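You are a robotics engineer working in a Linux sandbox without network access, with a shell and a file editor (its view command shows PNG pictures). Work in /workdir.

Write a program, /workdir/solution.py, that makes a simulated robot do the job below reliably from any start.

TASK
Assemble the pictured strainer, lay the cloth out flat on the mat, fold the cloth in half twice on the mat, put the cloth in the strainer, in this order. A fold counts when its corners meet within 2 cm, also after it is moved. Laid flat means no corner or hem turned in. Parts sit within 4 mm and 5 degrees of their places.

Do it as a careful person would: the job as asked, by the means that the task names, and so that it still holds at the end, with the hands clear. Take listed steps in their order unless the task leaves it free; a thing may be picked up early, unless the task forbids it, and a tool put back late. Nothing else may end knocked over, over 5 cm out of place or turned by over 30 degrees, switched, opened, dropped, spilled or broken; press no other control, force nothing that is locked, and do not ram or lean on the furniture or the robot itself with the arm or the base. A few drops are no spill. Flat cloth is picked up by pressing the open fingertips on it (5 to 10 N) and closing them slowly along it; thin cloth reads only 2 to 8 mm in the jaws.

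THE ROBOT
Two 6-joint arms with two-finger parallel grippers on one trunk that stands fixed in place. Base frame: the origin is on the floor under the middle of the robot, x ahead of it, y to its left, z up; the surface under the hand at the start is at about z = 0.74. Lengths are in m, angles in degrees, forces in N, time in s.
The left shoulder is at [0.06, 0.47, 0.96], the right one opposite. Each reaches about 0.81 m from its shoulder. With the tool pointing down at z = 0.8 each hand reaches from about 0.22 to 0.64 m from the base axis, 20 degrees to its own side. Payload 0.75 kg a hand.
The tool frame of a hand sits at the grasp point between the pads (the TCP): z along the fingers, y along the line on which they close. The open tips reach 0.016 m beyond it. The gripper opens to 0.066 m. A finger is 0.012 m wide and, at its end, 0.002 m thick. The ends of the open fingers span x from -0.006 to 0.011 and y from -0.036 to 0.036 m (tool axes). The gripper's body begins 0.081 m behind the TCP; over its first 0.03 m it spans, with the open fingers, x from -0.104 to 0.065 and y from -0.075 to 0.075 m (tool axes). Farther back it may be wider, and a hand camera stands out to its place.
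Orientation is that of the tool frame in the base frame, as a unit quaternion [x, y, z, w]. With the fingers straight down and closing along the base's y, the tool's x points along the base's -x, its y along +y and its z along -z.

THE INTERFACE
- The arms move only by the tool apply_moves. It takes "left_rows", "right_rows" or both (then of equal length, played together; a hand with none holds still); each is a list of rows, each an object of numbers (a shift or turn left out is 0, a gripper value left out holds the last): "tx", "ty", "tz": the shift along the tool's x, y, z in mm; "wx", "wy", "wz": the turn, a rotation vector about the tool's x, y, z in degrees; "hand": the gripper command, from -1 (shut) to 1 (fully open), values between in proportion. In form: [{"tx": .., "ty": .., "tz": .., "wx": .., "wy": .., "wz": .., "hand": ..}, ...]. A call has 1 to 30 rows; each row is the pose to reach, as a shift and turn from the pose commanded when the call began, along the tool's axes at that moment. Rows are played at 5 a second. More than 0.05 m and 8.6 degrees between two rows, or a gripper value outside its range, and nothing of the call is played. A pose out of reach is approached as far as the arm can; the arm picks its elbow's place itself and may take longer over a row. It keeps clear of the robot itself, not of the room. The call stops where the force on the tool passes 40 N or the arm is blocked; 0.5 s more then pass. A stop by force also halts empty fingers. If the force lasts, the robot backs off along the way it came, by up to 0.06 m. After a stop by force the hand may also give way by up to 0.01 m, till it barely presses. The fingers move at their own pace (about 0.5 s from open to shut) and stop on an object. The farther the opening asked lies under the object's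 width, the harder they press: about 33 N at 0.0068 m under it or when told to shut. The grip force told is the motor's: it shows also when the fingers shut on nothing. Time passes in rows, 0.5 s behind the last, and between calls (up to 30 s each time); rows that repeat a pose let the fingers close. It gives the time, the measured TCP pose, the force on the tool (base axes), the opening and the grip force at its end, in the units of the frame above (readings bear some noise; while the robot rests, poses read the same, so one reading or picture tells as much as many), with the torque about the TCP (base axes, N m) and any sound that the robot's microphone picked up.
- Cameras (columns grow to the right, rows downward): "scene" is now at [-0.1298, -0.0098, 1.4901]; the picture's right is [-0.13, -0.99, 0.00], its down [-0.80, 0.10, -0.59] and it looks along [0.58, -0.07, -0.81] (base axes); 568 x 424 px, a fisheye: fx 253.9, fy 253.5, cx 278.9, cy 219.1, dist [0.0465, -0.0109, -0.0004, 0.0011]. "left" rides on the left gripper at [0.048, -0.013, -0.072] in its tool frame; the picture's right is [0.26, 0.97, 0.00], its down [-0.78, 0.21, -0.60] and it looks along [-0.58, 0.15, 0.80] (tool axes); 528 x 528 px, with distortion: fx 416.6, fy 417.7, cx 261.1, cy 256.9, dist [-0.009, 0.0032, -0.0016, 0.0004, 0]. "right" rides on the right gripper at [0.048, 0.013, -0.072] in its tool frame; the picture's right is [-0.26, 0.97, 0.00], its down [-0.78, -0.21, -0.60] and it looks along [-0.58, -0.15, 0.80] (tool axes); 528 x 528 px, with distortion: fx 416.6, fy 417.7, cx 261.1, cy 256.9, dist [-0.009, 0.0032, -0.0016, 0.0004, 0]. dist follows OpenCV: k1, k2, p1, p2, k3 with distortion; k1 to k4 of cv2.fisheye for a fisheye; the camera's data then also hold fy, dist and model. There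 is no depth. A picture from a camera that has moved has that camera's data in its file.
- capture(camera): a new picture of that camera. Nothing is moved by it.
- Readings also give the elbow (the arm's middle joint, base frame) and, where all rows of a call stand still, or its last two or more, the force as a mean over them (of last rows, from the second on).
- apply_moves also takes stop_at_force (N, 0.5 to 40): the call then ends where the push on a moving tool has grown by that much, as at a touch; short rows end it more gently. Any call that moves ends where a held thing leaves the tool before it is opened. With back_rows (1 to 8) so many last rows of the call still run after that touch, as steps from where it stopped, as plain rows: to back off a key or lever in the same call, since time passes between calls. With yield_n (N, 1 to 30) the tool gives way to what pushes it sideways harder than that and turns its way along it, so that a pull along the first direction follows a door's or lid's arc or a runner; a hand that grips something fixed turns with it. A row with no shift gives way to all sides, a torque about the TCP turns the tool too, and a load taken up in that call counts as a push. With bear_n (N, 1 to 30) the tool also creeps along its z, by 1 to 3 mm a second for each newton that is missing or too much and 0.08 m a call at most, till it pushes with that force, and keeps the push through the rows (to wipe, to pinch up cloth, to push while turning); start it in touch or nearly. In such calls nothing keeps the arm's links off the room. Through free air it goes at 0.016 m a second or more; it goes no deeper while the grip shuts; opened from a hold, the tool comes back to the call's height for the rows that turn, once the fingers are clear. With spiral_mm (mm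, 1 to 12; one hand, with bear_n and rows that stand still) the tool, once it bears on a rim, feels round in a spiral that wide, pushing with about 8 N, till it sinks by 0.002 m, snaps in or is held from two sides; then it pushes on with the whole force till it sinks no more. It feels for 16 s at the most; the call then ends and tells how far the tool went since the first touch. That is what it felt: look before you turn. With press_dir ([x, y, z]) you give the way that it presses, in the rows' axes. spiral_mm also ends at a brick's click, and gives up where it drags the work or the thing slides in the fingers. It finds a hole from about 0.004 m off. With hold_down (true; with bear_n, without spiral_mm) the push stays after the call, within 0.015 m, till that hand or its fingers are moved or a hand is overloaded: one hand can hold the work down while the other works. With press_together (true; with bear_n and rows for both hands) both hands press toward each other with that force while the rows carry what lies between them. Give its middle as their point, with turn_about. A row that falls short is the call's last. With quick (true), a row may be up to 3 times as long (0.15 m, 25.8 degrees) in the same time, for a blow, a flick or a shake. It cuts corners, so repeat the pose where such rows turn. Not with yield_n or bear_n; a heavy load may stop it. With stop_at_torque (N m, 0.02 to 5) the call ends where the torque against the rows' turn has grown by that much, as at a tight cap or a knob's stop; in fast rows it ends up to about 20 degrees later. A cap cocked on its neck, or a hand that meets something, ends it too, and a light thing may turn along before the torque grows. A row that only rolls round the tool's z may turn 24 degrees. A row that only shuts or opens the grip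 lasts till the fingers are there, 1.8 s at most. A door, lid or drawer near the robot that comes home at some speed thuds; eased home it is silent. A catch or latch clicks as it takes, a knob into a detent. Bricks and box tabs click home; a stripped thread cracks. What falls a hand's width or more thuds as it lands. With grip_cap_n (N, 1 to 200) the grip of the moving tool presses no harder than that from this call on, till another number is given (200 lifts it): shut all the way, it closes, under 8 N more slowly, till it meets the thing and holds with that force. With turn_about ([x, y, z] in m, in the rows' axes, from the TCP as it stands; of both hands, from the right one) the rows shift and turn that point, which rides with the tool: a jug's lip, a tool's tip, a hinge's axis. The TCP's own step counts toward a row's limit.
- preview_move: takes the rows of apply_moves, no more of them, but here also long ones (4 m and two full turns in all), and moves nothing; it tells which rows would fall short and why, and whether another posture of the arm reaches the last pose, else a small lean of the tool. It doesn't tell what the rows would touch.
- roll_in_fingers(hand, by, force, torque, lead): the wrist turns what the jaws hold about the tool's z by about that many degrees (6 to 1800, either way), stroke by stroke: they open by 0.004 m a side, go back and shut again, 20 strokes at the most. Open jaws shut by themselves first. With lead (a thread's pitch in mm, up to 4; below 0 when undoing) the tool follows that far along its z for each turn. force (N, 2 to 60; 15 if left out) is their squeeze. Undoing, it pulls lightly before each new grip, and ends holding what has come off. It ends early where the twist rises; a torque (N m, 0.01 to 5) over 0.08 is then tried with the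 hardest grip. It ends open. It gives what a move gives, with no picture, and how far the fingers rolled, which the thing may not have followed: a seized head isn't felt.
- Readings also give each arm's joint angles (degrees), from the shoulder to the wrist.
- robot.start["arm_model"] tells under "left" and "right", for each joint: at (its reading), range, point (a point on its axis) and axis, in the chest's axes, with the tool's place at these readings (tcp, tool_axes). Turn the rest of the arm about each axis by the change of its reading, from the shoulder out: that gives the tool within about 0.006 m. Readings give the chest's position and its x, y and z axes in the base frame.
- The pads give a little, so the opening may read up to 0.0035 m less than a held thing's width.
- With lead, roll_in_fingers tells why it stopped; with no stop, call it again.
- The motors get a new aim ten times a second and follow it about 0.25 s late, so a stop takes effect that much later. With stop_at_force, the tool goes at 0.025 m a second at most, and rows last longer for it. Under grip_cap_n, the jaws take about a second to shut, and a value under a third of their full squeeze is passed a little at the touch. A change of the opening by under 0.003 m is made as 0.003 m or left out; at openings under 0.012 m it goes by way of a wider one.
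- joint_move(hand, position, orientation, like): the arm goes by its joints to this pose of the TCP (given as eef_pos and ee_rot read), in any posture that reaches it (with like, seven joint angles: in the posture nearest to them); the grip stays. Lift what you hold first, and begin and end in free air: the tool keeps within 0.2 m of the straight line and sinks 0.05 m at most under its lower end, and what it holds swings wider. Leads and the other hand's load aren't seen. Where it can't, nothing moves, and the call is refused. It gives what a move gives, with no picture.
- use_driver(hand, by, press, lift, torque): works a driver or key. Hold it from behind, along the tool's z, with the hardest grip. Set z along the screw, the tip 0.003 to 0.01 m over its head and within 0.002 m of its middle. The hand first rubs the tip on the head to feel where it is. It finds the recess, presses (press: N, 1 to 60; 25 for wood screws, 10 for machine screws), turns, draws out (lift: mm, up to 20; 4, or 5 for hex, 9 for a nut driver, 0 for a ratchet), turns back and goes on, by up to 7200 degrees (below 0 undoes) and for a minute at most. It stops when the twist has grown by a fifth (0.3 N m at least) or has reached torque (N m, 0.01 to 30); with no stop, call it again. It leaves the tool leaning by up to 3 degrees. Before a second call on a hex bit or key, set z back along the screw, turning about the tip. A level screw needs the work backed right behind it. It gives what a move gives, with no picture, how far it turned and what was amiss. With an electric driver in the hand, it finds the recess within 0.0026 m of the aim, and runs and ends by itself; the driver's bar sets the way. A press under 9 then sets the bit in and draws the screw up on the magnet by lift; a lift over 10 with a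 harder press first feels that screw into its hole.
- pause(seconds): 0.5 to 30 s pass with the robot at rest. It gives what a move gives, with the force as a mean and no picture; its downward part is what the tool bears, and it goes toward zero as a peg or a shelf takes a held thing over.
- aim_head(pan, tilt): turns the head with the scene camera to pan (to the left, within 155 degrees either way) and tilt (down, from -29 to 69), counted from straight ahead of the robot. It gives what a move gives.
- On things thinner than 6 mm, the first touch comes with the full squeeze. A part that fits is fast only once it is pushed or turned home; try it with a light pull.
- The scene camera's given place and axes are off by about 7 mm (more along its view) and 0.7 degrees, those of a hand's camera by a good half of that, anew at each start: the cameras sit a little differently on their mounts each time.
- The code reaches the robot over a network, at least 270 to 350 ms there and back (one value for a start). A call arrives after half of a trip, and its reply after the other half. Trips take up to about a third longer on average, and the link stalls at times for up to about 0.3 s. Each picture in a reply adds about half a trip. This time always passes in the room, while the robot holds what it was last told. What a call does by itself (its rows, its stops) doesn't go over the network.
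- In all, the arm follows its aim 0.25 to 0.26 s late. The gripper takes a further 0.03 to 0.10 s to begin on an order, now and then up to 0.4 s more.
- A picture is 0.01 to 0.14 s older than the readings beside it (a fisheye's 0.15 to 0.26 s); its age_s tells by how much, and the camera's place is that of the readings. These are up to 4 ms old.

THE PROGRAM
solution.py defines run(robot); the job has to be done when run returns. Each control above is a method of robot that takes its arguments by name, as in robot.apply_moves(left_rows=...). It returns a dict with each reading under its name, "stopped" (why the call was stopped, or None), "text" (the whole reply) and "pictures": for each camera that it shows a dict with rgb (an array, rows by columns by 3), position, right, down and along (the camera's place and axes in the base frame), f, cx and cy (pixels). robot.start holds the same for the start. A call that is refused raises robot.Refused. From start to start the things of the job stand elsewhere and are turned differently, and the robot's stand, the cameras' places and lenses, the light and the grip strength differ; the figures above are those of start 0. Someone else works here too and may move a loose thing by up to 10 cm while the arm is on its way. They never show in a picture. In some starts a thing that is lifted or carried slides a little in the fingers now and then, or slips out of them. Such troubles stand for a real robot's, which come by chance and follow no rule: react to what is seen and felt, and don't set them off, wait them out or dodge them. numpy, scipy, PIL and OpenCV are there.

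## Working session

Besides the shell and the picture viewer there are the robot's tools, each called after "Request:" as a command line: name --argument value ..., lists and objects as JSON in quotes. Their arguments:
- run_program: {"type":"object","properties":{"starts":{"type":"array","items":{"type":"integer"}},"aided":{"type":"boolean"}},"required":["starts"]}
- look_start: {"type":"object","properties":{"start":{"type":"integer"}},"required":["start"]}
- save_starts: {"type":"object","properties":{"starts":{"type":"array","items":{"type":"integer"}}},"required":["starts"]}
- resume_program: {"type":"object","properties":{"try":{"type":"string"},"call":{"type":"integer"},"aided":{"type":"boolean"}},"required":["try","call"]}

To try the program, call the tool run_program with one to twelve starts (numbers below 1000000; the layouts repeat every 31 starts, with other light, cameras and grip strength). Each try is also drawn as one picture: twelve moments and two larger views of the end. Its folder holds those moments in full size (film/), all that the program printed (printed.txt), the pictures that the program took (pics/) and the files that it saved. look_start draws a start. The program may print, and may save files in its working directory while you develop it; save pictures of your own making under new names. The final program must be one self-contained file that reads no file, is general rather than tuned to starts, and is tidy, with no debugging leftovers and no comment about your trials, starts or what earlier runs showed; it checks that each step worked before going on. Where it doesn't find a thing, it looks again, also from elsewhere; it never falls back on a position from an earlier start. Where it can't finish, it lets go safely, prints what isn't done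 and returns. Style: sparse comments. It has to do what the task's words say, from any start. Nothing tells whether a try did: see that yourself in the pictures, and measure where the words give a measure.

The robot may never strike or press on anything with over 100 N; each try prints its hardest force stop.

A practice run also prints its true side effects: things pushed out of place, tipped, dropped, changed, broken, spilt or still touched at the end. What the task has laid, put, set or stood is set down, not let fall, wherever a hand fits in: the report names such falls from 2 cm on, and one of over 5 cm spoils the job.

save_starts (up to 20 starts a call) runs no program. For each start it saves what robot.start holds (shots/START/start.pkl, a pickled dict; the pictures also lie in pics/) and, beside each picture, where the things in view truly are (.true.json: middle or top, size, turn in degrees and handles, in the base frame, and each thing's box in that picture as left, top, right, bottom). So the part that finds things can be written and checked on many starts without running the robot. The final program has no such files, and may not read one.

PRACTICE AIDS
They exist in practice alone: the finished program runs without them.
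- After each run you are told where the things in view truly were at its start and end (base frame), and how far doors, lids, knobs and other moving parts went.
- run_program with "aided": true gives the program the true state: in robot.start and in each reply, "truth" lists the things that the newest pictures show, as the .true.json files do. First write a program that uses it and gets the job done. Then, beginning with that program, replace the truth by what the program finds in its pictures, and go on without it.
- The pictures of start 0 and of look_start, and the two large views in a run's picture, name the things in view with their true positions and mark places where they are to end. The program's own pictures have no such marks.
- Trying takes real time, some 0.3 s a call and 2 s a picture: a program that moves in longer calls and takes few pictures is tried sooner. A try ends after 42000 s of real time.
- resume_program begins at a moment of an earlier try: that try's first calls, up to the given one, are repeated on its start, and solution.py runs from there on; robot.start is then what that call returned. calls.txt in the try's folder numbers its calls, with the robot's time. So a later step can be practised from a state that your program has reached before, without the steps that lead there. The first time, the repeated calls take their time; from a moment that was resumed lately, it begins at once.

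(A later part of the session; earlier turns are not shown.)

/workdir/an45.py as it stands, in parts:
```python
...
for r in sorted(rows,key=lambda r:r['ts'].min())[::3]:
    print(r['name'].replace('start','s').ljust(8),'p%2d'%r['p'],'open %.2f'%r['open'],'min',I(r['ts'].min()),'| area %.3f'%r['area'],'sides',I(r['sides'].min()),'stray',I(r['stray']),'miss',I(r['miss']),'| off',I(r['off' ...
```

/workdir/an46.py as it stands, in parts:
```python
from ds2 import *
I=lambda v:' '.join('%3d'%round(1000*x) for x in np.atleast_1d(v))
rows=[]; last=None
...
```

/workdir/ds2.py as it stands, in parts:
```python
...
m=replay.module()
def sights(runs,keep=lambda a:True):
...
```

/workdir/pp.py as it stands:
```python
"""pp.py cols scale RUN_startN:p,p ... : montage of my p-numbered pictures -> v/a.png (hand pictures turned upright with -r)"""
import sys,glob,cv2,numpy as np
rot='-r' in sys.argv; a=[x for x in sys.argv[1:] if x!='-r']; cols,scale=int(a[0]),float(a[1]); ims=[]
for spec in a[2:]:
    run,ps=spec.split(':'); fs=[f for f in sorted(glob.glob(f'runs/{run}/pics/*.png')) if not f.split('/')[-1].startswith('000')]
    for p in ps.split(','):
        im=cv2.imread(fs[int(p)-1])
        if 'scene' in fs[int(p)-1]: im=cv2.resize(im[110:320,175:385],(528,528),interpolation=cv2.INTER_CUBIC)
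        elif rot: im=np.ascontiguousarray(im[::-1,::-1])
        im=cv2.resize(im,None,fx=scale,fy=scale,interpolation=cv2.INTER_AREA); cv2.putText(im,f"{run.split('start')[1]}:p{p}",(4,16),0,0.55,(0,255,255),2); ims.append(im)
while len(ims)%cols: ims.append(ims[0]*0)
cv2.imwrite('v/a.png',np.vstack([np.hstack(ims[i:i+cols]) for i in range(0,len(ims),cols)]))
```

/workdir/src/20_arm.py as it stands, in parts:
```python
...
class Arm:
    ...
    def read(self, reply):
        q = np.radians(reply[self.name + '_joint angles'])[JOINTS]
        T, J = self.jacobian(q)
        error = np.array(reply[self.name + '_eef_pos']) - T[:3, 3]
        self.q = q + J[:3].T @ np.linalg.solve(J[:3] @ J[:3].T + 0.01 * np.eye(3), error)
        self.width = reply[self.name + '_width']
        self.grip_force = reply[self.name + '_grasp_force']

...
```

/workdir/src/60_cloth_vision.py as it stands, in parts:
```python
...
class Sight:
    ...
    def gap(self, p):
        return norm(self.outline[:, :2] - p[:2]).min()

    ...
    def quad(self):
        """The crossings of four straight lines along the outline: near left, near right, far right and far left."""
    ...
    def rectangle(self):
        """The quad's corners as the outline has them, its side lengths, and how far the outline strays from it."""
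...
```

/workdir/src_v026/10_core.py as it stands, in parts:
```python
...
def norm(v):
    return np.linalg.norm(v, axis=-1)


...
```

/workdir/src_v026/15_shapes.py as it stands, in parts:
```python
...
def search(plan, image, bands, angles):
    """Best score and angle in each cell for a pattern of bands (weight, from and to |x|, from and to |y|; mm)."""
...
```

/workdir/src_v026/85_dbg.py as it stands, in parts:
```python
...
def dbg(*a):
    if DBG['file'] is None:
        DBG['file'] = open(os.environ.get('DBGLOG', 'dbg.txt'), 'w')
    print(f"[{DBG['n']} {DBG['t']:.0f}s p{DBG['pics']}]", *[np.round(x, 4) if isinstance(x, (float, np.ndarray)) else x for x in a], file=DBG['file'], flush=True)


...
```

```bash
cd /workdir && sed -i "s/'%3d'%round(1000\*x)/'%3.0f'%(1000*x)/" an46.py && python3 an46.py 2>/dev/null
```

```text
 1 032_s3   p21 along   1  -1 across  -0   1 z   2  15 | area 0.536 W 138 137 138 L 283 281 280 stray   8 dir    1
 2 030_s7   p24 along  -1   1 across  -1  -2 z  -1  -1 | area 0.534 W 137 136 144 L 284 277 279 stray  15 dir   -2 part
 2 027_s3   p18 along   2   0 across   1   0 z -15  -2 | area 0.506 W 131 137 133 L 271 271 269 stray   9 dir   85
 2 027_s3   p16 along   2   1 across   1  -2 z -14  -2 | area 0.512 W 135 138 136 L 267 272 269 stray   7 dir   87
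 2 027_s3   p14 along   2   2 across   0   2 z -15  -1 | area 0.531 W 135 138 138 L 285 279 277 stray   7 dir   89
 3 026_s10  p16 along   4   2 across   0  -2 z   3   1 | area 0.528 W 139 136 139 L 277 277 276 stray   4 dir   89
 4 027_s8   p22 along  -4  -4 across   1  -1 z  -2  -2 | area 0.532 W 138 138 136 L 286 276 276 stray   9 dir   89
 4 033_s2   p14 along   4   4 across   1   1 z   2   2 | area 0.528 W 135 137 136 L 278 279 281 stray   6 dir    3
 5 033_s4   p16 along   4   3 across   3   2 z   6   6 | area 0.534 W 135 137 133 L 283 281 286 stray   9 dir    2
 5 026_s4   p20 along   5  -2 across  -0   0 z   2   2 | area 0.539 W 140 138 141 L 286 279 279 stray   5 dir   89
 5 027_s1   p26 along   5   5 across   2  -0 z -12  -2 | area 0.522 W 138 136 137 L 276 278 275 stray   5 dir   91
 5 030_s7   p28 along  -5   1 across  -2  -3 z  -1  -2 | area 0.533 W 137 138 136 L 281 278 281 stray   6 dir    0
 5 026_s0   p26 along  -5  -4 across  -2   1 z  -1  -1 | area 0.528 W 138 138 138 L 276 277 278 stray   4 dir   89
 5 031_s10  p22 along  -5   5 across   3   1 z  21  11 | area 0.502 W 139 138 135 L 260 263 271 stray  14 dir    0 part
 6 030_s3   p18 along   5  -6 across   1  -1 z -11  -2 | area 0.517 W 138 134 140 L 274 273 275 stray  14 dir   -3
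 6 027_s7   p21 along  -4  -6 across   4   1 z -12  -1 | area 0.529 W 139 137 138 L 274 275 277 stray  14 dir   89
 6 030_s1   p20 along   6   5 across   1   1 z  14   3 | area 0.512 W 138 131 138 L 277 276 253 stray  24 dir    0 part
 6 026_s7   p29 along  -5  -6 across   2   2 z -12  -3 | area 0.533 W 140 137 137 L 284 277 276 stray   8 dir   89
 6 031_s9   p24 along  -5   2 across   4   1 z  11   2 | area 0.503 W 137 137 136 L 266 263 270 stray   7 dir    0 part
 6 032_s5   p15 along  -3   3 across  -1  -6 z  -1  -8 | area 0.528 W 135 136 133 L 280 279 277 stray   8 dir    1
 7 030_s8   p18 along   1  -1 across  -1  -7 z  -1  -4 | area 0.523 W 134 137 144 L 271 275 276 stray  12 dir   -3
 7 033_s7   p24 along  -3  -6 across   0   4 z   6   7 | area 0.520 W 132 135 135 L 280 275 278 stray   5 dir    2
 7 032_s10  p20 along   2   6 across  -1  -4 z  -2  -7 | area 0.534 W 138 137 137 L 280 279 279 stray   4 dir    2
 7 027_s4   p18 along   7   5 across  -2  -1 z  13   4 | area 0.536 W 138 138 140 L 283 279 278 stray   6 dir   89
 8 030_s8   p22 along   0   2 across  -2  -8 z  -2   0 | area 0.516 W 136 138 137 L 275 273 272 stray  10 dir   -5
 8 026_s3   p33 along  -7  -8 across  -2  -1 z  -3 -10 | area 0.530 W 140 138 138 L 277 276 278 stray   5 dir   89
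 8 031_s10  p16 along  -7   5 across   4   2 z  23  11 | area 0.505 W 138 136 137 L 263 266 270 stray   7 dir    0 part
 8 026_s11  p29 along   6   8 across   1  -2 z  -2  -2 | area 0.534 W 139 140 140 L 274 279 280 stray   9 dir   90
 8 033_s8   p22 along  -4  -3 across  -4  -8 z  -8  -7 | area 0.538 W 136 134 145 L 278 283 284 stray  14 dir    0
 8 031_s6   p16 along  -7   5 across   2  -7 z  24  16 | area 0.515 W 138 137 137 L 266 271 277 stray   8 dir    1
 9 031_s11  p27 along   2   4 across  -9  -3 z   2  -3 | area 0.492 W 136 136 148 L 259 254 258 stray   9 dir    0
 9 030_s4   p20 along   9   4 across   2  -1 z   5   2 | area 0.528 W 136 137 138 L 278 275 279 stray   7 dir   -1 part
 9 032_s8   p12 along  -4  -9 across  -2   4 z  10  14 | area 0.538 W 137 137 146 L 279 278 279 stray  18 dir    0
 9 032_s2   p16 along   1   6 across  -3  -8 z  -2   0 | area 0.517 W 130 135 134 L 275 278 284 stray   7 dir    1
10 031_s1   p27 along -10  -2 across   1   7 z   5   9 | area 0.488 W 138 137 136 L 257 253 262 stray   8 dir    0
10 027_s9   p21 along -10  -5 across  -4   5 z   5 -10 | area 0.536 W 138 137 139 L 278 282 285 stray   6 dir   58
10 027_s0   p23 along  -9  -7 across  -5   0 z  14   2 | area 0.525 W 134 137 136 L 277 278 279 stray  10 dir   91
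10 026_s8   p20 along   3  -4 across   1 -10 z  -5  -6 | area 0.524 W 138 139 137 L 281 274 268 stray   8 dir   88
10 026_s9   p32 along  -9  -2 across   6   3 z  -1  -6 | area 0.538 W 142 139 138 L 280 279 278 stray   8 dir   88
11 033_s0   p24 along  -8 -11 across  -6  -0 z  -1  -2 | area 0.527 W 135 135 135 L 277 282 290 stray   8 dir    0
11 032_s4   p18 along  11   4 across  -1  -1 z  17   7 | area 0.535 W 134 138 140 L 281 282 283 stray   4 dir   -1
11 033_s10  p22 along  11   4 across  -4  -1 z  15  14 | area 0.535 W 137 137 135 L 279 283 287 stray   4 dir   -7
11 031_s7   p35 along -11  -5 across   4   4 z  -2   6 | area 0.471 W 138 133 140 L 250 249 247 stray   4 dir    1
11 027_s5   p22 along  -6 -11 across   1   4 z  12   0 | area 0.533 W 137 139 140 L 276 278 282 stray   8 dir   88
12 031_s7   p29 along -11  -5 across   5   4 z   0   6 | area 0.482 W 136 134 140 L 259 252 254 stray  13 dir    1 part
12 030_s9   p26 along   3  10 across  -2   7 z  11   7 | area 0.536 W 138 138 145 L 277 276 283 stray   7 dir   -1 part
15 030_s6   p26 along -11 -15 across  -4   5 z -15   0 | area 0.502 W 134 130 137 L 275 280 249 stray  22 dir    0 part
16 030_s5   p17 along   1  16 across  -2  -3 z  -2 -17 | area 0.521 W 135 133 138 L 275 278 281 stray  10 dir   -2
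19 032_s6   p21 along  13  10 across  15 -10 z  -1  -4 | area 0.529 W 134 135 142 L 277 281 286 stray  16 dir   -1
21 031_s8   p20 along  21  -3 across  -2  -3 z -16  -2 | area 0.510 W 140 136 144 L 266 261 271 stray   9 dir    0
28 033_s3   p19 along -16 -16 across  -3  24 z  -5   3 | area 0.541 W 136 136 143 L 281 286 287 stray  14 dir    0
28 027_s3   p20 along  20  14 across  21  -6 z  -4  -5 | area 0.556 W 147 144 137 L 281 281 283 stray  16 dir   88
29 033_s9   p30 along  14   8 across  26   6 z  11   0 | area 0.558 W 143 143 137 L 284 284 285 stray  17 dir    5
31 031_s4   p24 along   2  16 across  13 -26 z  30   2 | area 0.516 W 134 136 139 L 276 276 271 stray  14 dir    1 part
34 031_s3   p20 along -33  20 across -11  -9 z  -2  -3 | area 0.451 W 155 121 nan L 281 242 163 stray  53 dir  100
66 033_s3   p 5 along -49 -64 across  38 -17 z   1   1 | area 0.485 W 112 135  54 L 262 296 205 stray  47 dir  -94 part
```

```bash
cd /workdir && cat > an47.py <<'E'
import glob,re,numpy as np
for d in sorted(glob.glob('runs/03[23]_start*')):
    L=open(d+'/dbg.txt').read().split('\n'); out=[]; st={}
    for l in L:
        if 'VARIANT' in l: st['clear']=re.search(r"'clear': ([\d.]+)",l)[1]
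        if ' clamp left' in l: st['L']=l.split('left')[1][:6]
        if ' clamp right' in l: st['R']=l.split('right')[1][:6]
        if 'STOPPED' in l and 'before' in st: st['stop']=st.get('stop',0)+1
        g=re.search(r'p(\d+)\] Z (before|under|clamped|laid|released) held (\[.*?\]) free (\[.*?\]) h-f (\[.*?\]) h-tip (\[.*?\]) f (\[.*?\]) z (\[.*?\]) most (\d+) (\[.*\])',l)
        if g and g[2] not in st:
            held,free,hf,ht,f,z=(np.array(eval(g[i])) for i in range(3,9)); h=f+hf
            st[g[2]]=dict(b=h-held/2,t=h+held/2,f=f,ht=ht,w=g[10],p=g[1],hf=hf,held=held)
            if g[2]=='before': st['LR']=st.get('L'),st.get('R')
            if g[2]=='under': st['LR']=st.get('L'),st.get('R')
    if 'clamped' in st:
        b,u,c=st['before'],st['under'],st['clamped']; I=lambda v:np.round(v).astype(int).tolist()
        print(d[5:].replace('start','s').ljust(8),'p'+u['p'],st['LR'],st['clear'],'stops',st.get('stop',0),'over b/t',I(278-b['b'][0]),I(278-b['t'][0]),'z',I(b['b'][2]),I(b['t'][2]),'ty-by',b['held'][1],'| moved b',I(u['b']-b['b']),'t',I(u['t']-b['t']),'f',I(u['f']-b['f']),'| held',I(c['held']),'tip',I(c['ht']),c['w'],'| rel',I(st['released']['held']) if 'released' in st else '',I(st['released']['hf']) if 'released' in st else '')
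E
python3 an47.py
```

```text
Traceback (most recent call last):
  File "/workdir/an47.py", line 5, in <module>
    if 'VARIANT' in l: st['clear']=re.search(r"'clear': ([\d.]+)",l)[1]
                                   ~~~~~~~~~~~~~~~~~~~~~~~~~~~~~~~~~^^^
TypeError: 'NoneType' object is not subscriptable
```

```bash
cd /workdir && sed -i "s/if 'VARIANT' in l: st\['clear'\]=re.search(r\"'clear': (\[\\\\d.\]+)\",l)\[1\]/if 'VARIANT' in l: st['clear']=(re.search(r\"'clear': ([\\\\d.]+)\",l) or '--')[1]/" an47.py && python3 an47.py | sed 's/, /,/g'; grep -m1 VARIANT runs/032_start2/dbg.txt | cut -c200-500
```

```text
032_s10  p22 (' 55 10',' 55 10') - stops 1 over b/t 31 33 z -3 -1 ty-by 1 | moved b [1,-2,12] t [1,-2,10] f [0,0,0] | held [-3,1,3] tip [-15,18,10] [2.8,2.4] | rel [-6,3,-1] [7,4,6]
032_s2   p18 (' 55 10',' 55 10') - stops 1 over b/t 24 26 z 1 3 ty-by 3 | moved b [-2,-21,0] t [-2,-9,14] f [-5,3,0] | held [-4,12,10] tip [-20,5,2] [2.9,2.9] | rel [5,7,-3] [12,-12,2]
032_s3   p23 (' 55 10',' 55 10') - stops 1 over b/t 18 18 z -3 -1 ty-by 0 | moved b [0,0,0] t [0,0,0] f [0,0,0] | held [1,0,2] tip [-16,30,-15] [0.0,0.0] | rel  
032_s4   p20 (' 55 10',' 55 10') - stops 1 over b/t 40 30 z -4 14 ty-by -1 | moved b [5,4,10] t [7,-4,14] f [0,0,0] | held [20,-7,1] tip [-8,16,9] [2.7,2.4] | rel [-15,-2,-17] [-4,-4,9]
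032_s5   p17 (' 55 10',' 55 10') - stops 1 over b/t 32 30 z 4 4 ty-by 1 | moved b [0,-6,5] t [6,-36,7] f [0,0,0] | held [2,-1,1] tip [-25,24,-7] [0.0,0.0] | rel  
032_s6   p23 (' 55 10',' 55 10') - stops 2 over b/t 18 32 z 6 6 ty-by -14 | moved b [4,-18,13] t [4,-12,7] f [0,0,0] | held [-21,-2,-4] tip [-7,2,1] [2.6,2.7] | rel [15,-9,3] [-13,-7,6]
032_s8   p14 (' 55 10',' 55 10') - stops 1 over b/t 31 35 z -3 7 ty-by -2 | moved b [-2,-15,1] t [0,-11,-3] f [-3,2,0] | held [-4,3,5] tip [-17,12,6] [2.4,2.4] | rel [-1,1,-10] [10,-6,4]
033_s0   p24 (' 55 5 ',' 55 0 ') 0.0008 stops 0 over b/t 20 12 z -2 -2 ty-by 6 | moved b [0,-7,10] t [-2,-5,14] f [0,0,0] | held [9,3,6] tip [0,18,12] [2.6,2.6] | rel [-3,5,-2] [-8,2,11]
033_s10  p22 (' 55 5 ',' 55 5 ') 0.0008 stops 0 over b/t 13 3 z 2 16 ty-by -5 | moved b [1,-2,14] t [1,-2,4] f [0,0,0] | held [9,-11,7] tip [14,11,17] [1.4,2.8] | rel [-85,-75,1] [-50,-46,6]
033_s2   p14 (' 55 0 ',' 45 0 ') 0.0008 stops 0 over b/t 32 28 z -3 -1 ty-by 1 | moved b [6,-20,4] t [2,0,16] f [0,0,0] | held [1,25,16] tip [-16,13,7] [2.9,2.5] | rel [-5,18,-17] [-13,9,10]
033_s3   p19 (' 55 0 ',' 55 0 ') 0.0013 stops 1 over b/t 24 8 z -4 2 ty-by 3 | moved b [0,-6,12] t [0,-4,14] f [0,0,0] | held [18,3,6] tip [-7,21,15] [2.2,2.7] | rel [-10,5,-7] [-10,10,4]
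033_s4   p16 (' 55 0 ',' 45 0 ') 0.0008 stops 0 over b/t 36 32 z 8 14 ty-by 3 | moved b [2,-8,8] t [4,-8,10] f [0,-1,0] | held [13,0,2] tip [-11,18,13] [2.9,2.5] | rel [-4,5,-2] [-10,7,-4]
033_s7   p24 (' 55 5 ',' 55 5 ') 0.0013 stops 0 over b/t 30 34 z -1 5 ty-by 0 | moved b [0,-8,9] t [0,-2,11] f [0,0,0] | held [0,7,7] tip [-13,21,15] [2.9,2.4] | rel [2,3,-4] [-10,3,4]
033_s8   p22 (' 55 5 ',' 55 0 ') 0.0008 stops 0 over b/t 28 24 z -4 4 ty-by 4 | moved b [0,-14,6] t [2,-4,14] f [-1,0,0] | held [6,6,7] tip [-3,18,13] [2.7,2.7] | rel [3,4,-7] [-8,4,12]
033_s9   p30 (' 55 5 ',' 45 0 ') 0.0013 stops 1 over b/t 27 15 z -2 8 ty-by 27 | moved b [0,0,0] t [-2,-12,-2] f [0,0,0] | held [16,12,24] tip [-13,8,-4] [2.7,2.7] | rel [72,149,-15] [-56,-54,12]
'stow_opening': 0.055, 'spring': 0.007, 'way': -135, 'overhang': -0.008, 'turn': 1, 'clamp': 0, 'press': 3, 'lean': 55, 'skew': 5, 'high': 0.016, 'apex': 0.095, 'inset': 0.025}
```

```bash
cd /workdir && cat > an48.py <<'E'
from ds2 import *
I=lambda v:' '.join('%3.0f'%(1000*x) for x in np.atleast_1d(v))
rows=[]
for s in sights(['026','027','032','033'],lambda a:0.2<a<0.36):
    c=s.true; most=m.norm(c[:,None]-c[None]).max(); flat=m.norm(c[:,None,:2]-c[None,:,:2]).max()
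    if s.p<12 or most>0.14: continue
    q=s.quad(); k=np.argmin(m.norm(q-c.mean(0))); q=np.roll(q,-k,0); _,sides,stray=s.rectangle()
    rows.append((most,s.name.replace('start','s').ljust(8)+' p%2d'%s.p+' flat '+I(flat)+' z '+I(np.ptp(c[:,2]))+' | area %.3f'%s.area+' sides '+I(m.norm(q-np.roll(q,-1,0)))+' diag '+I(m.norm(q[:2]-q[2:]))+' stray '+I(stray)+' miss '+I([s.gap(p) for p in q])+' off '+I(m.norm(q[0,:2]-c.mean(0)[:2]))+('' if s.whole else ' part')))
for r in sorted(rows): print('%3d'%(r[0]*1000),r[1])
E
python3 an48.py 2>/dev/null
```

```text
 13 032_s10  p35 flat  13 z  10 | area 0.279 sides 148 134 130 161 diag 219 184 stray  13 miss  13   0   2   2 off  34
 13 033_s4   p38 flat  14 z   4 | area 0.273 sides 143 138 140 145 diag 204 196 stray  11 miss  11   7   2   4 off   9
 14 033_s4   p36 flat  14 z   3 | area 0.286 sides 145 139 140 144 diag 206 196 stray  12 miss  11   1   5   0 off  10
 15 026_s4   p28 flat  15 z   3 | area 0.281 sides 142 135 140 150 diag 204 196 stray  17 miss  11   1   5   2 off   8
 15 026_s4   p30 flat  15 z   3 | area 0.273 sides 142 134 138 149 diag 200 198 stray   9 miss   9   0   6   2 off   8
 15 033_s8   p30 flat  11 z  12 | area 0.275 sides 142 135 140 147 diag 200 198 stray   6 miss   6   1   1   4 off  11
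 16 033_s7   p34 flat  16 z   5 | area 0.270 sides 138 142 138 139 diag 199 196 stray   5 miss   4   4   3   5 off   9 part
 16 033_s7   p36 flat  16 z   5 | area 0.267 sides 138 140 139 137 diag 196 195 stray   5 miss   3   4   3   2 off   7
 16 033_s7   p30 flat  15 z   8 | area 0.271 sides 138 142 138 139 diag 198 196 stray   5 miss   4   4   3   1 off   9 part
 16 033_s7   p32 flat  15 z   8 | area 0.267 sides 138 139 139 137 diag 197 195 stray   5 miss   4   4   3   2 off   8
 17 033_s8   p32 flat  12 z  13 | area 0.275 sides 143 138 141 141 diag 197 201 stray   6 miss   6   1   0   2 off   7
 17 032_s6   p42 flat  15 z  14 | area 0.225 sides 113 155 138 105 diag 180 177 stray  16 miss  10   4   9   5 off  10
 17 033_s7   p38 flat  15 z   9 | area 0.276 sides 143 141 139 141 diag 199 200 stray   6 miss   6   5   3   2 off   8
 17 033_s0   p30 flat  16 z  14 | area 0.273 sides 142 133 138 149 diag 207 190 stray   7 miss   7   1   2   2 off  20
 17 033_s4   p28 flat  17 z   4 | area 0.276 sides 146 135 139 147 diag 202 198 stray  11 miss  11   7   1   3 off  11
 18 033_s4   p24 flat  17 z   7 | area 0.281 sides 147 137 135 152 diag 211 192 stray  10 miss  10   2   3   0 off  21
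 18 033_s8   p34 flat  13 z  15 | area 0.278 sides 143 140 142 140 diag 197 202 stray   4 miss   3   2   1   4 off   6
 18 033_s0   p32 flat  17 z  10 | area 0.272 sides 141 134 138 148 diag 205 191 stray   9 miss   9   1   2   2 off  18
 18 033_s4   p26 flat  18 z   4 | area 0.278 sides 146 135 139 147 diag 203 198 stray  10 miss  10   5   3   4 off  10
 18 033_s4   p22 flat  17 z   8 | area 0.280 sides 147 137 133 151 diag 211 190 stray   7 miss   7   2   3   1 off  21
 18 033_s7   p40 flat  16 z   9 | area 0.276 sides 145 141 139 140 diag 200 199 stray   6 miss   6   4   3   1 off   8
 19 033_s0   p36 flat  17 z  13 | area 0.282 sides 151 139 140 140 diag 203 200 stray   6 miss   6   1   2   3 off  12
 19 033_s4   p30 flat  18 z   5 | area 0.277 sides 146 135 139 146 diag 202 198 stray  10 miss  10   5   1   3 off  10
 19 033_s0   p34 flat  16 z  13 | area 0.282 sides 152 139 141 139 diag 203 200 stray   5 miss   5   1   2   3 off  12
 19 026_s11  p36 flat  19 z   9 | area 0.278 sides 148 135 144 140 diag 203 198 stray   8 miss   8   8   3   2 off   7
 19 032_s8   p27 flat  17 z  10 | area 0.287 sides 134 134 150 159 diag 191 216 stray  10 miss   6   3   1   6 off  10
 19 033_s0   p42 flat  19 z  15 | area 0.286 sides 150 140 146 139 diag 205 202 stray   6 miss   6   2   2   2 off  12
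 20 033_s0   p44 flat  18 z  13 | area 0.286 sides 152 140 143 141 diag 206 201 stray   7 miss   7   1   2   1 off  13
 20 033_s0   p46 flat  18 z  14 | area 0.288 sides 153 141 143 141 diag 206 202 stray   6 miss   6   2   2   2 off  14
 20 033_s4   p44 flat  21 z   2 | area 0.261 sides 151 143 128 132 diag 210 179 stray  16 miss  16   1   1   1 off  14
 21 033_s4   p46 flat  21 z   2 | area 0.255 sides 139 139 131 138 diag 203 183 stray  14 miss  14   1   3   6 off  12
 21 033_s0   p54 flat  21 z  13 | area 0.277 sides 147 138 142 138 diag 202 198 stray   6 miss   6   4   1   2 off  11
 22 027_s9   p31 flat  22 z  15 | area 0.271 sides 149 152 138 128 diag 183 216 stray  21 miss   7  21   6   3 off  19
 22 033_s8   p28 flat  12 z  20 | area 0.283 sides 148 134 140 150 diag 207 198 stray   4 miss   4   0   1   4 off  23
 22 032_s4   p33 flat  15 z  20 | area 0.285 sides 149 135 137 153 diag 211 194 stray   7 miss   0   1   3   5 off  28
 22 032_s4   p35 flat  15 z  20 | area 0.274 sides 140 135 140 147 diag 201 197 stray  10 miss   1   2   2  10 off  16
 22 032_s2   p31 flat  22 z   4 | area 0.280 sides 137 134 138 158 diag 196 204 stray  10 miss  10   3   0   2 off  15
 22 032_s2   p33 flat  22 z   4 | area 0.273 sides 138 140 136 147 diag 200 197 stray  12 miss  12   4   2   1 off  14
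 23 033_s0   p52 flat  23 z  11 | area 0.291 sides 154 139 147 139 diag 206 204 stray   6 miss   5   3   1   2 off  12
 23 027_s5   p28 flat  22 z  15 | area 0.283 sides 145 142 139 147 diag 204 202 stray   8 miss   8   1   3   8 off  15
 25 032_s6   p44 flat  25 z   4 | area 0.251 sides 126 157 137 121 diag 179 200 stray  13 miss   4   7   6   2 off   9
 25 033_s2   p20 flat  25 z  19 | area 0.285 sides 140 134 137 169 diag 209 199 stray  12 miss  10   1   2  12 off  29
 26 027_s9   p27 flat  21 z  24 | area 0.273 sides 141 136 143 140 diag 198 199 stray   4 miss   4   1   1   2 off  11
 26 027_s9   p39 flat  20 z  20 | area 0.223 sides 109 155 145 111 diag 200 163 stray  22 miss   5   4  22  11 off   5
 26 027_s9   p35 flat  27 z  12 | area 0.294 sides 158 146 138 143 diag 203 210 stray  16 miss  11  16   4   4 off  14
 26 032_s6   p36 flat  26 z   9 | area 0.247 sides 141 156 151  97 diag 210 170 stray  13 miss   6   3  13   1 off  15 part
 26 032_s6   p38 flat  26 z   9 | area 0.263 sides 140 139 139 133 diag 200 189 stray   7 miss   7   2   4   1 off  15
 27 026_s9   p40 flat  25 z  11 | area 0.286 sides 160 136 142 144 diag 212 199 stray  19 miss  19   6   2   2 off  17
 27 026_s7   p37 flat  27 z  16 | area 0.288 sides 140 143 135 158 diag 210 197 stray  18 miss  18   3   3   5 off  17
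 31 027_s0   p29 flat  31 z  10 | area 0.285 sides 146 141 135 154 diag 205 202 stray  17 miss  17   2   1   3 off  15
 34 027_s1   p32 flat  34 z  21 | area 0.299 sides 150 154 143 145 diag 207 211 stray  14 miss   2  14   1   0 off  18
 34 033_s2   p28 flat  34 z  16 | area 0.290 sides 144 132 143 170 diag 209 206 stray  14 miss  14   4   1  12 off  19
 34 033_s2   p26 flat  34 z  14 | area 0.290 sides 142 131 146 170 diag 207 207 stray  15 miss  11   2   2  15 off  18
 34 033_s2   p24 flat  34 z  13 | area 0.290 sides 142 131 146 170 diag 207 208 stray  15 miss  12   4   1  15 off  18
 34 033_s3   p25 flat  35 z   9 | area 0.276 sides 139 130 144 154 diag 195 205 stray   8 miss   8   2   1   2 off  14
 34 033_s2   p22 flat  35 z  11 | area 0.290 sides 131 132 146 180 diag 207 206 stray  24 miss   2   0   0  24 off  25
 34 026_s7   p40 flat  35 z  12 | area 0.281 sides 154 137 136 152 diag 209 200 stray  25 miss  25   2   3   2 off  19
 35 033_s3   p27 flat  35 z   9 | area 0.277 sides 140 130 144 155 diag 196 205 stray   8 miss   8   2   1   2 off  14
 35 033_s3   p31 flat  35 z  13 | area 0.289 sides 158 137 141 144 diag 206 205 stray  20 miss  20   1   1   2 off  20
 35 033_s3   p29 flat  36 z  13 | area 0.290 sides 158 139 142 145 diag 206 206 stray  18 miss  18   2   1   2 off  19
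 38 027_s1   p36 flat  26 z  30 | area 0.297 sides 147 158 147 140 diag 201 217 stray  16 miss   6  16   2   3 off  17
 38 027_s1   p38 flat  26 z  30 | area 0.292 sides 151 159 144 140 diag 198 221 stray  20 miss   6  20   5   4 off  17
 40 026_s0   p37 flat  35 z  19 | area 0.281 sides 148 136 131 163 diag 203 204 stray  24 miss  24   1   4   4 off  23
 40 026_s0   p34 flat  40 z   4 | area 0.293 sides 158 144 135 153 diag 216 201 stray  23 miss  23   6   1   0 off  22
 41 027_s0   p33 flat  41 z  13 | area 0.267 sides 134 143 145 139 diag 194 202 stray  18 miss  18   5   2   7 off  20
 42 027_s4   p24 flat  38 z  19 | area 0.298 sides 156 138 141 159 diag 209 210 stray  18 miss  18   3   1   1 off  21
 43 026_s8   p27 flat  44 z  11 | area 0.302 sides 142 154 134 167 diag 219 205 stray  22 miss  22   5   2   3 off  27
 44 026_s9   p43 flat  45 z  16 | area 0.278 sides 158 149 135 132 diag 203 202 stray  16 miss  16   2   9   6 off  20
 50 027_s9   p43 flat  50 z  10 | area 0.286 sides 153 164 148 124 diag 208 207 stray  28 miss   8  28   0   3 off  22
 72 026_s8   p30 flat  70 z  18 | area 0.259 sides 126 120 149 158 diag 188 201 stray  13 miss  13   1  10  10 off  45
 77 026_s3   p40 flat  78 z   5 | area 0.283 sides 166 164 112 193 diag 257 187 stray  59 miss  59   8  10   5 off  62
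 89 027_s5   p32 flat  89 z  18 | area 0.291 sides 152 140 138 178 diag 212 216 stray  44 miss  44   4   1  21 off  47
 92 026_s11  p39 flat  92 z   4 | area 0.304 sides 169 140 131 169 diag 221 207 stray  37 miss  37   2   6   1 off  47
 94 026_s10  p23 flat  95 z   9 | area 0.291 sides 167 175 129 189 diag 270 192 stray  75 miss  75   5  15   5 off  72
 99 033_s2   p34 flat 100 z   7 | area 0.319 sides 156 324 121 194 diag 272 301 stray  83 miss   1  83  61   1 off  54
109 033_s4   p50 flat 109 z   1 | area 0.257 sides 120 158 160 110 diag 194 189 stray  12 miss   0   2   3   2 off  35
110 027_s8   p28 flat 110 z   2 | area 0.315 sides 168 145 142 158 diag 217 216 stray  25 miss  25   3   1   2 off  53
112 027_s4   p26 flat 112 z  18 | area 0.268 sides 187 125 127 151 diag 194 217 stray  33 miss   8  33   8  10 off  59 part
113 027_s8   p29 flat 111 z  40 | area 0.279 sides 163 176 170 121 diag 249 190 stray  41 miss  41   4  39   7 off  75 part
119 027_s8   p33 flat 119 z  24 | area 0.216 sides  81 114 158 173 diag 160 202 stray  22 miss   0   6   3  22 off  64 part
119 027_s8   p35 flat 119 z  24 | area 0.276 sides 130 115 189 179 diag 201 224 stray  51 miss   7   9   7  51 off 103
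125 027_s8   p31 flat 122 z  29 | area 0.247 sides 107 152 150 147 diag 184 207 stray  26 miss  11   6  16  26 off  65 part
125 033_s10  p28 flat 125 z  14 | area 0.282 sides 143 135 143 151 diag 199 204 stray  11 miss   2   2   2  11 off  45
128 033_s10  p30 flat 128 z  12 | area 0.283 sides 143 136 143 150 diag 200 204 stray  13 miss   4   2   2  13 off  45
136 027_s4   p25 flat 136 z   6 | area 0.285 sides 142 196 152 213 diag 297 196 stray  67 miss  67   4  17  13 off 107 part
```

```bash
cd /workdir && python3 pp.py 4 0.75 033_start2:14,15,19,20 033_start0:29,30,31,32
```

```text
(no output)
```

View /workdir/v/a.png

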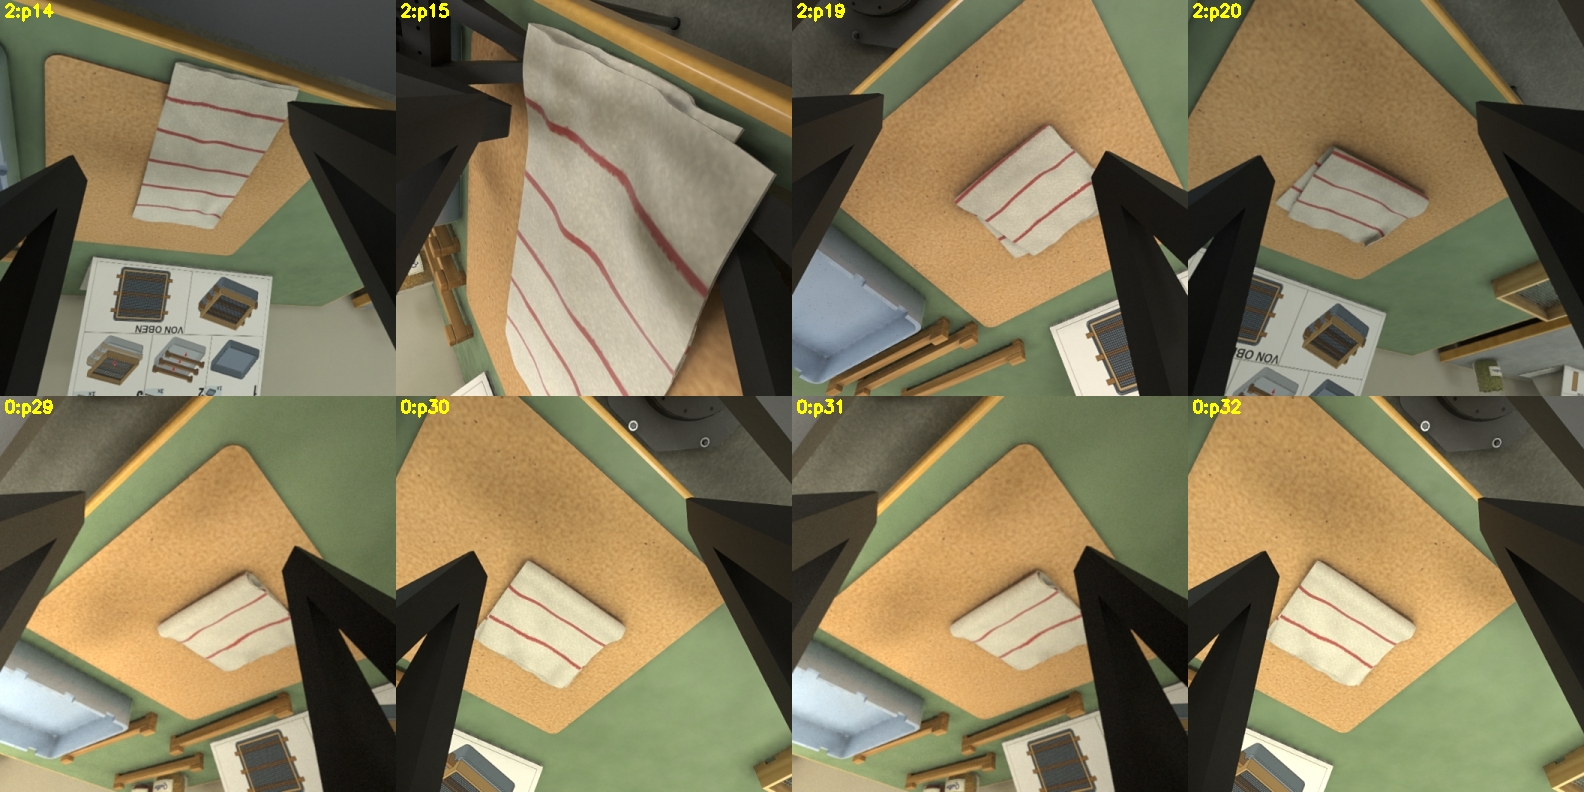

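```bash
cd /workdir && python3 sumr.py 026 2>/dev/null | awk '/==/{print; f=0} /FOLD/{f=1} f' | cut -c1-150 | head -70; python3 sumr.py 027 2>/dev/null | awk '/==/{print; f=0} /FOLD/{f=1} f' | grep -v "FOLD1\|MOVED\|PATTED" | cut -c1-150 | head -50
```

```text
== runs/026_start0
162/p26 FOLD1 open 0.51 gaps [([-1, -4, -1], 3), ([2, -5, -1], 1)] most 276 z[1, 2, 4, 3] P3.4/23.9
191/p34 FOLD2 open 0.29 gaps [([-11, -7, 4], 5), ([27, 17, -1], 1)] most 40 z[5, 1, 1, 2] P4.7
208/p37 MOVED open 0.27 gaps [([-2, 18, 8], 9), ([25, 25, -19], 1)] most 40 z[20, 9, 1, 1]
208/p37 open 0.27
== runs/026_start2
== runs/026_start3
230/p33 FOLD1 open 0.5 gaps [([2, -7, -3], 6), ([1, -8, -10], 1)] most 279 z[6, 1, 11, 9] P1.9/26.5
257/p40 FOLD2 open 0.27 gaps [([-31, -38, 4], 5), ([22, 59, -4], 2)] most 77 z[5, 6, 1, 2]
257/p40 open 0.27
== runs/026_start4
153/p20 FOLD1 open 0.52 gaps [([0, -5, -2], 1), ([0, 2, -2], 1)] most 279 z[3, 3, 1, 1] P3.6/26.0
182/p28 FOLD2 open 0.28 gaps [([0, 2, -1], 4), ([-7, 12, 0], 2)] most 15 z[2, 2, 4, 5] P0.0 P0.0 P0.0
205/p30 MOVED open 0.27 gaps [([-9, 10, -2], 2), ([1, 2, -1], 4)] most 15 z[4, 2, 4, 5]
205/p30 open 0.27
== runs/026_start6
== runs/026_start7
166/p29 FOLD1 open 0.53 gaps [([-2, -5, -12], 3), ([-2, -6, -3], 1)] most 279 z[3, 1, 4, 15] P3.9/26.3
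196/p37 FOLD2 open 0.27 gaps [([-23, -15, 5], 8), ([-4, -5, 6], 19)] most 27 z[8, 13, 3, 19] P6.4
213/p40 MOVED open 0.27 gaps [([9, 0, 11], 18), ([-6, -2, 8], 14)] most 34 z[7, 14, 6, 18]
213/p40 open 0.27
== runs/026_start8
124/p20 FOLD1 open 0.51 gaps [([-1, 3, -5], 1), ([10, -4, -6], 12)] most 271 z[1, 6, 18, 12] P4.3/24.6
147/p27 FOLD2 open 0.28 gaps [([21, -3, 11], 12), ([29, 14, -7], 3)] most 43 z[3, 12, 1, 10] P3.0
164/p30 MOVED open 0.26 gaps [([-66, 23, 18], 19), ([-25, -2, 9], 10)] most 72 z[10, 19, 1, 1]
164/p30 open 0.26 Cl off126 P3.5 kite0.26 tip 28 0.17 kite0.33 tip 83 0.19 kite0.3 tip 22 0.18 P0.8 P1.6 str0.0>0.259 T
226/p37 open 0.51
== runs/026_start9
222/p32 FOLD1 open 0.5 gaps [([-3, -2, -6], 1), ([-6, -9, -1], 2)] most 280 z[2, 1, 7, 3] P3.9/25.8
252/p40 FOLD2 open 0.27 gaps [([-17, 17, -8], 1), ([5, 8, -4], 8)] most 27 z[1, 9, 12, 8] P5.4
269/p43 MOVED open 0.26 gaps [([22, 35, -16], 1), ([-17, 11, -2], 1)] most 44 z[1, 3, 17, 1]
269/p43 open 0.26
== runs/026_start10
117/p16 FOLD1 open 0.52 gaps [([-2, -2, -1], 5), ([0, -4, -3], 5)] most 275 z[6, 5, 5, 8] P2.4/26.2
143/p23 FOLD2 open 0.28 gaps [([-4, -8, 9], 10), ([6, 35, 0], 1)] most 94 z[1, 1, 10, 1]
143/p23 open 0.28 Cl off1 P2.4 kite0.53 tip 56 0.30 P2.1 str0.0>0.314 T
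177/p28 open 0.65 H0Rlow (3.64 3.1 3, 3) far-away P2.1/1.0 P3.2 T
202/p30 open 0.93 [z 1 3 5 1 sides 271 250 270 262 shear -0.9]
== runs/026_start11
172/p29 FOLD1 open 0.52 gaps [([-1, 6, -2], 6), ([2, 8, -2], 1)] most 281 z[1, 6, 8, 3] P3.8/25.6
196/p36 FOLD2 open 0.27 gaps [([12, -4, -8], 1), ([-8, 5, -8], 2)] most 19 z[9, 2, 1, 10] P4.9
213/p39 MOVED open 0.29 gaps [([16, -1, 4], 5), ([54, 13, 0], 1)] most 92 z[1, 1, 1, 5]
213/p39 open 0.29
== runs/027_start0
205/p29 FOLD2 open 0.26 gaps [] most 31 z[1, 9, 7, 11] P6.2
223/p33 open 0.26
== runs/027_start1
219/p32 FOLD2 open 0.29 gaps [] most 34 z[5, 3, 24, 4] P4.8
240/p38 open 0.28
== runs/027_start3
143/p16 FOLD2 open 0.5 gaps [] most 263 z[1, 6, 20, 3]
143/p16 open 0.5 H0Rlow (3.88 1.6 133, 136) far-away P0.0/0.0 P3.5/0.0 STOP:slip P10.6 F
169/p18 open 0.49 H0Rlow (3.68 1.6 130, 135) far-away P4.2/0.0 P0.0 P3.1 T
200/p20 open 0.51
== runs/027_start4
179/p24 FOLD2 open 0.28 gaps [] most 42 z[1, 20, 4, 1]
179/p24 open 0.28 Cl off120 P2.5 kite0.26 kite0.26 kite0.22 F
214/p31 open 0.27
== runs/027_start5
216/p28 FOLD2 open 0.27 gaps [] most 23 z[8, 11, 10, 23] P4.5
235/p32 open 0.28
== runs/027_start7
178/p29 FOLD2 open 0.28 gaps [] most 160 z[1, 1, 1, 14]
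178/p29 open 0.28 Cl off138 P2.4 kite0.31 tip 71 0.18 kite0.37 tip 17 0.22 kite0.37 tip 21 0.18 P5.3 str0.0>0.251 T
232/p36 open 0.6
== runs/027_start8
163/p28 FOLD2 open 0.28 gaps [] most 110 z[1, 2, 2, 3]
163/p28 open 0.28 Cl off102 P2.4 kite0.25 kite0.17 kite0.24 F
195/p35 open 0.26
== runs/027_start9
189/p27 FOLD2 open 0.25 gaps [] most 26 z[17, 7, 1, 25] P6.0
270/p43 open 0.26
== runs/027_start10
== runs/027_start11
```

```bash
cd /workdir && python3 sumr.py 033 2>/dev/null | awk '/==/{f=1} /FOLD/{f=0} f' | cut -c1-170; python3 sumr.py 032 9 11 7 2>/dev/null | cut -c1-170
```

```text
== runs/033_start0
21/p4 open 0.27 Cl off5 P2.3 kite0.45 tip 89 0.28 P2.1 str0.0>0.304 T
57/p9 open 0.56 H0Rlow (4.47 11. 2, 3) far-away P2.1/2.1 T
80/p13 open 0.95 [z 1 1 1 9 sides 269 262 260 260 shear 3.5]
80/p13 FLAT open 0.95 D0 -6>0 P0.0/0.0 D1 6>13 P0.0/0.0
104/p17 SQUARED open 0.98 [z 1 1 1 5 sides 273 268 267 271 shear 2.0] D1 3>10 P0.0/0.0
121/p21 SQUARED open 0.99 [z 1 1 1 6 sides 274 269 268 273 shear 1.1] P2.1/2.1
== runs/033_start2
21/p4 open 0.27 Cl off3 P2.5 kite0.42 tip 65 0.22 P3.6 str0.0>0.254 T
55/p7 open 0.61 H0Rlow (4.13 6.8 1, 8) far-away P2.2/1.8 T
75/p9 open 0.96 [z 4 1 11 1 sides 272 254 268 269 shear 1.4]
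75/p9 FLAT open 0.96 D0 -6>0 P0.0/0.0 D1 6>13 P0.0/0.0
96/p11 SQUARED open 0.99 [z 2 1 10 1 sides 275 266 271 275 shear -0.1] P2.5/2.2
== runs/033_start3
21/p4 open 0.29 Cl off72 P1.6 kite0.45 tip 69 0.25 kite0.42 tip 37 0.26 P2.1 str0.0>0.284 T
62/p10 open 0.61 H0Rlow (4.58 1.5 0, 3) far-away P0.0/2.1 P0.0 P4.1 T
95/p12 open 0.83 [z 1 1 10 1 sides 224 264 270 177 shear -13.4] H0Rlow (4.75 8.6 2, 6) (4.75 inf 6, 2) (5.28 4.3 0, 6) far-away P1.8/1.6 T
115/p14 open 0.94 [z 0 1 15 1 sides 273 265 262 253 shear 0.8]
115/p14 FLAT open 0.94 D0 -0>0 P0.0/0.0 D1 0>0 P0.0/0.0
136/p16 SQUARED open 0.96 [z 1 1 11 1 sides 274 267 266 262 shear 0.3] P2.1/2.3
== runs/033_start4
24/p4 open 0.28 Cl off3 P2.1 kite0.46 tip 81 0.25 P2.1 str0.0>0.266 T
55/p7 open 0.49 H0Rlow (6.79 7.5 0, 11) far-away P2.2/2.1 T
76/p9 open 0.97 [z 10 19 1 3 sides 266 247 269 266 shear 2.7]
76/p9 FLAT open 0.97 D0 -4>0 P0.0/0.0 D1 4>10 P0.0/0.0
98/p11 SQUARED open 0.98 [z 6 15 1 1 sides 274 248 269 273 shear -0.2] D1 3>10 P0.0/0.0
111/p13 SQUARED open 1.0  [z 7 14 1 1 sides 273 252 273 274 shear -1.3] P2.1/2.4
== runs/033_start5
24/p4 open 0.22 Cl off4 P2.6 kite0.34 tip 28 0.18 kite0.28 tip 55 0.24 P8.6 str0.0>0.263 T
62/p8 open 0.39 Cl off41 P2.6 kite0.36 tip 61 0.21 P1.3 P0.0 F
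95/p13 open 0.38 Cl off53 P2.6 kite0.35 tip 29 0.20 kite0.38 tip 60 0.22 P1.9 str0.0>0.228 T
138/p19 open 0.43 H0Rlow (6.09 2.5 45, 6) far-away P7.0/7.0 str0.0>0.244 T
167/p21 open 0.66 H0Rlow (7.41 10. 11, 51) (7.41 inf 51, 11) (8.97 5.3 47, 11) near-away P7.7/7.0 str0.0>0.181 T
190/p23 open 0.74
== runs/033_start6
21/p4 open 0.23 Cl off1 P0.0 P0.0 F
40/p6 open 0.24 Cl off36 P2.7 kite0.31 tip 15 0.25 P0.0 P2.2 str0.0>0.296 T
79/p9 open 0.51 Cl off0 P2.1 kite0.34 tip 22 0.19 kite0.37 tip 15 0.22 tip 53 0.20 kite0.29 tip 44 0.21 tip 21 0.19 P3.0 str0.0>0.236 T
126/p14 open 0.41 H0Rlow (6.46 2.7 7, 55) far-away P1.6/2.5 str0.0>0.273 T
155/p16 open 0.59 H0Rlow (3.79 7.2 10, 2) near-away P2.3/2.3 T
174/p18 open 0.93 [z 1 1 18 18 sides 267 257 267 251 shear -1.5] H1Rlow (3.01 4.5 0, 0) near-away P2.4/2.5 T
192/p20 open 0.97 [z 1 1 12 16 sides 278 262 257 250 shear 3.4] H1Rlow (3.07 4.5 1, 2) near-away P2.3/2.3 T
209/p22 open 0.96 [z 1 1 18 15 sides 271 257 271 259 shear -0.4]
== runs/033_start7
22/p4 open 0.25 Cl off2 P3.0 kite0.49 tip 85 0.25 P2.6 str0.0>0.250 T
56/p9 open 0.45 Cl off57 P5.8 kite0.39 tip 19 0.23 kite0.37 tip 39 0.24 P0.0 P3.1 str0.0>0.253 T
105/p15 open 0.51 H0Rlow (6.14 9.6 3, 3) far-away P2.4/2.4 str0.0>0.237 T
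135/p19 open 0.95 [z 8 2 1 2 sides 275 266 261 271 shear -1.0]
135/p19 FLAT open 0.95 D1 -1>0 P0.0/0.0 D0 1>0 P0.0/0.0
157/p21 SQUARED open 0.97 [z 7 2 1 2 sides 274 271 258 273 shear -1.5] P2.2/2.3
== runs/033_start8
21/p4 open 0.35 Cl off2 P2.2 kite0.49 tip 114 0.24 kite0.45 tip 31 0.31 kite0.44 tip 62 0.26 P2.2 str0.0>0.284 T
66/p11 open 0.72 H0Rlow (4.92 8.2 5, 1) (5.32 5.3 13, 5) far-away P2.7/2.2 T
86/p13 open 0.8 [z 1 5 9 3 sides 143 270 249 261 shear -10.8] H0Rlow (3.14 inf 1, 2) (3.14 8.9 2, 1) (4.96 3.0 17, 1) far-away P0.0/6.2 P2.2 T
116/p17 open 0.94 [z 1 5 12 1 sides 275 267 256 254 shear 2.8]
116/p17 FLAT open 0.94 D0 -5>0 P0.0/0.0 D1 5>12 P0.0/0.0
137/p19 SQUARED open 0.97 [z 1 5 8 2 sides 274 273 268 262 shear 1.4] P1.9/2.2
== runs/033_start9
21/p4 open 0.27 Cl off2 P2.4 kite0.37 tip 17 0.22 P0.0 P6.6 str0.0>0.314 T
68/p9 open 0.53 Cl off2 P2.4 kite0.33 tip 51 0.24 kite0.41 tip 31 0.23 P4.5 str0.0>0.264 T
111/p15 open 0.57 H0Rlow (6.19 1.4 8, 3) far-away STOP:slip P11.1/12.3 F
127/p17 open 0.58 H0Rlow (4.53 1.4 9, 8) far-away P2.1/2.1 T
150/p21 open 0.96 [z 1 1 3 25 sides 275 264 247 258 shear 1.8] H1Rlow (2.62 4.4 0, 1) near-away P2.4/2.1 T
171/p25 open 0.96 [z 1 11 16 16 sides 268 256 269 262 shear 0.7]
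171/p25 FLAT open 0.96 D0 -3>0 P0.0/0.0 D1 3>10 P0.0/0.0
193/p27 SQUARED open 0.99 [z 1 12 11 10 sides 268 263 275 274 shear -0.4] P2.1/2.4
== runs/033_start10
21/p4 open 0.25 Cl off3 P2.4 kite0.39 tip 81 0.22 P2.1 str0.0>0.277 T
60/p9 open 0.5 H0Rlow (4.26 9.3 1, 2) far-away P2.1/1.8 str0.0>0.242 T
86/p11 open 0.98 [z 15 16 5 1 sides 263 267 262 268 shear 3.7]
86/p11 FLAT open 0.98 D0 -5>0 P0.0/0.0 D1 5>12 P0.0/0.0
111/p15 SQUARED open 0.98 [z 10 15 3 1 sides 271 270 265 272 shear 3.3] D1 5>12 P0.0/0.0
128/p19 SQUARED open 0.99 [z 10 13 3 1 sides 270 270 271 275 shear 1.9] P2.1/2.4
== runs/032_start9
 STOP:stopped in row 1 (left hand): the force on the tool 
21/p4 open 0.27 Cl off2 P2.1 kite0.4 tip 39 0.26 kite0.32 tip 34 0.26 P1.8 str0.0>0.294 T
65/p10 open 0.28 Cl off6 P0.9 P1.8 kite0.46 tip 17 0.23 P1.8 str0.0>0.259 T
104/p13 open 0.89 [z 26 16 6 1 sides 262 222 268 208 shear 2.7] H0Rlow (3.42 4.5 18, 22) near-away P8.1/3.3 T
123/p15 open 0.93 [z 16 1 1 7 sides 270 258 257 251 shear -1.5] H0Rlow (4.15 10. 0, 8) (4.15 inf 8, 0) (4.80 4.5 7, 0) near-away P1.2/1.8 P2.4 T
149/p17 open 0.86 [z 1 12 11 10 sides 270 265 256 195 shear 9.9] H1Rlow (3.89 4.4 3, 6) near-away P2.1/2.4 T
169/p19 open 0.99 [z 7 1 1 17 sides 265 272 272 247 shear -1.6]
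== runs/032_start11
20/p4 open 0.23 Cl off4 P2.3 kite0.42 tip 76 0.25 P8.4 str0.0>0.274 T
55/p9 open 0.46 Cl off3 P2.1 kite0.3 tip 32 0.32 kite0.3 tip 57 0.29 kite0.32 tip 100 0.28 P5.3 str0.0>0.299 T
102/p16 open 0.37 Cl off9 P2.3 kite0.29 tip 22 0.31 kite0.33 tip 39 0.25 kite0.32 tip 36 0.26 P2.7 str0.0>0.309 T
152/p23 open 0.27 Cl off6 P2.3 kite0.3 tip 38 0.26 kite0.29 tip 113 0.21 kite0.33 tip 17 0.24 P2.3 str0.0>0.276 T
200/p30 open 0.45
== runs/032_start7
23/p4 open 0.25 Cl off3 P2.9 kite0.51 tip 50 0.25 P2.4 str0.0>0.284 T
60/p9 open 0.51 H0Rlow (6.13 7.0 1, 1) (6.36 3.5 5, 1) far-away P2.4/2.1 str0.0>0.233 T
88/p11 open 0.87 [z 1 1 1 6 sides 273 272 261 220 shear -6.1] H0Rlow (3.04 4.5 0, 1) (3.07 inf 1, 8) (3.07 inf 8, 1) near-away P2.3/6.9 T
111/p15 open 0.97 [z 9 8 7 18 sides 263 267 270 256 shear 3.8]
111/p15 FLAT open 0.97 D0 -4>0 P0.0/0.0 D1 4>11 P0.0/0.0
133/p17 SQUARED open 0.99 [z 6 9 4 16 sides 266 270 275 267 shear 2.7] P2.1/8.6 STOP:slip
151/p19 FOLD1 open 0.84 gaps [([246, -10, -5], 4), ([208, 1, 10], 15)] most 362 z[4, 15, 5, 9]
151/p19 open 0.84 [z 5 9 4 15 sides 263 246 275 208 shear 3.3] H0Rlow (3.06 4.5 1, 4) (3.13 4.5 1, 6) near-away P2.3/2.4 T
169/p21 open 0.9 [z 1 5 14 12 sides 277 218 259 233 shear -3.6] H0Rlow (3.14 4.4 1, 1) near-away P2.0/2.2 T
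193/p25 open 0.97 [z 5 10 13 12 sides 267 264 257 253 shear 2.8]
```

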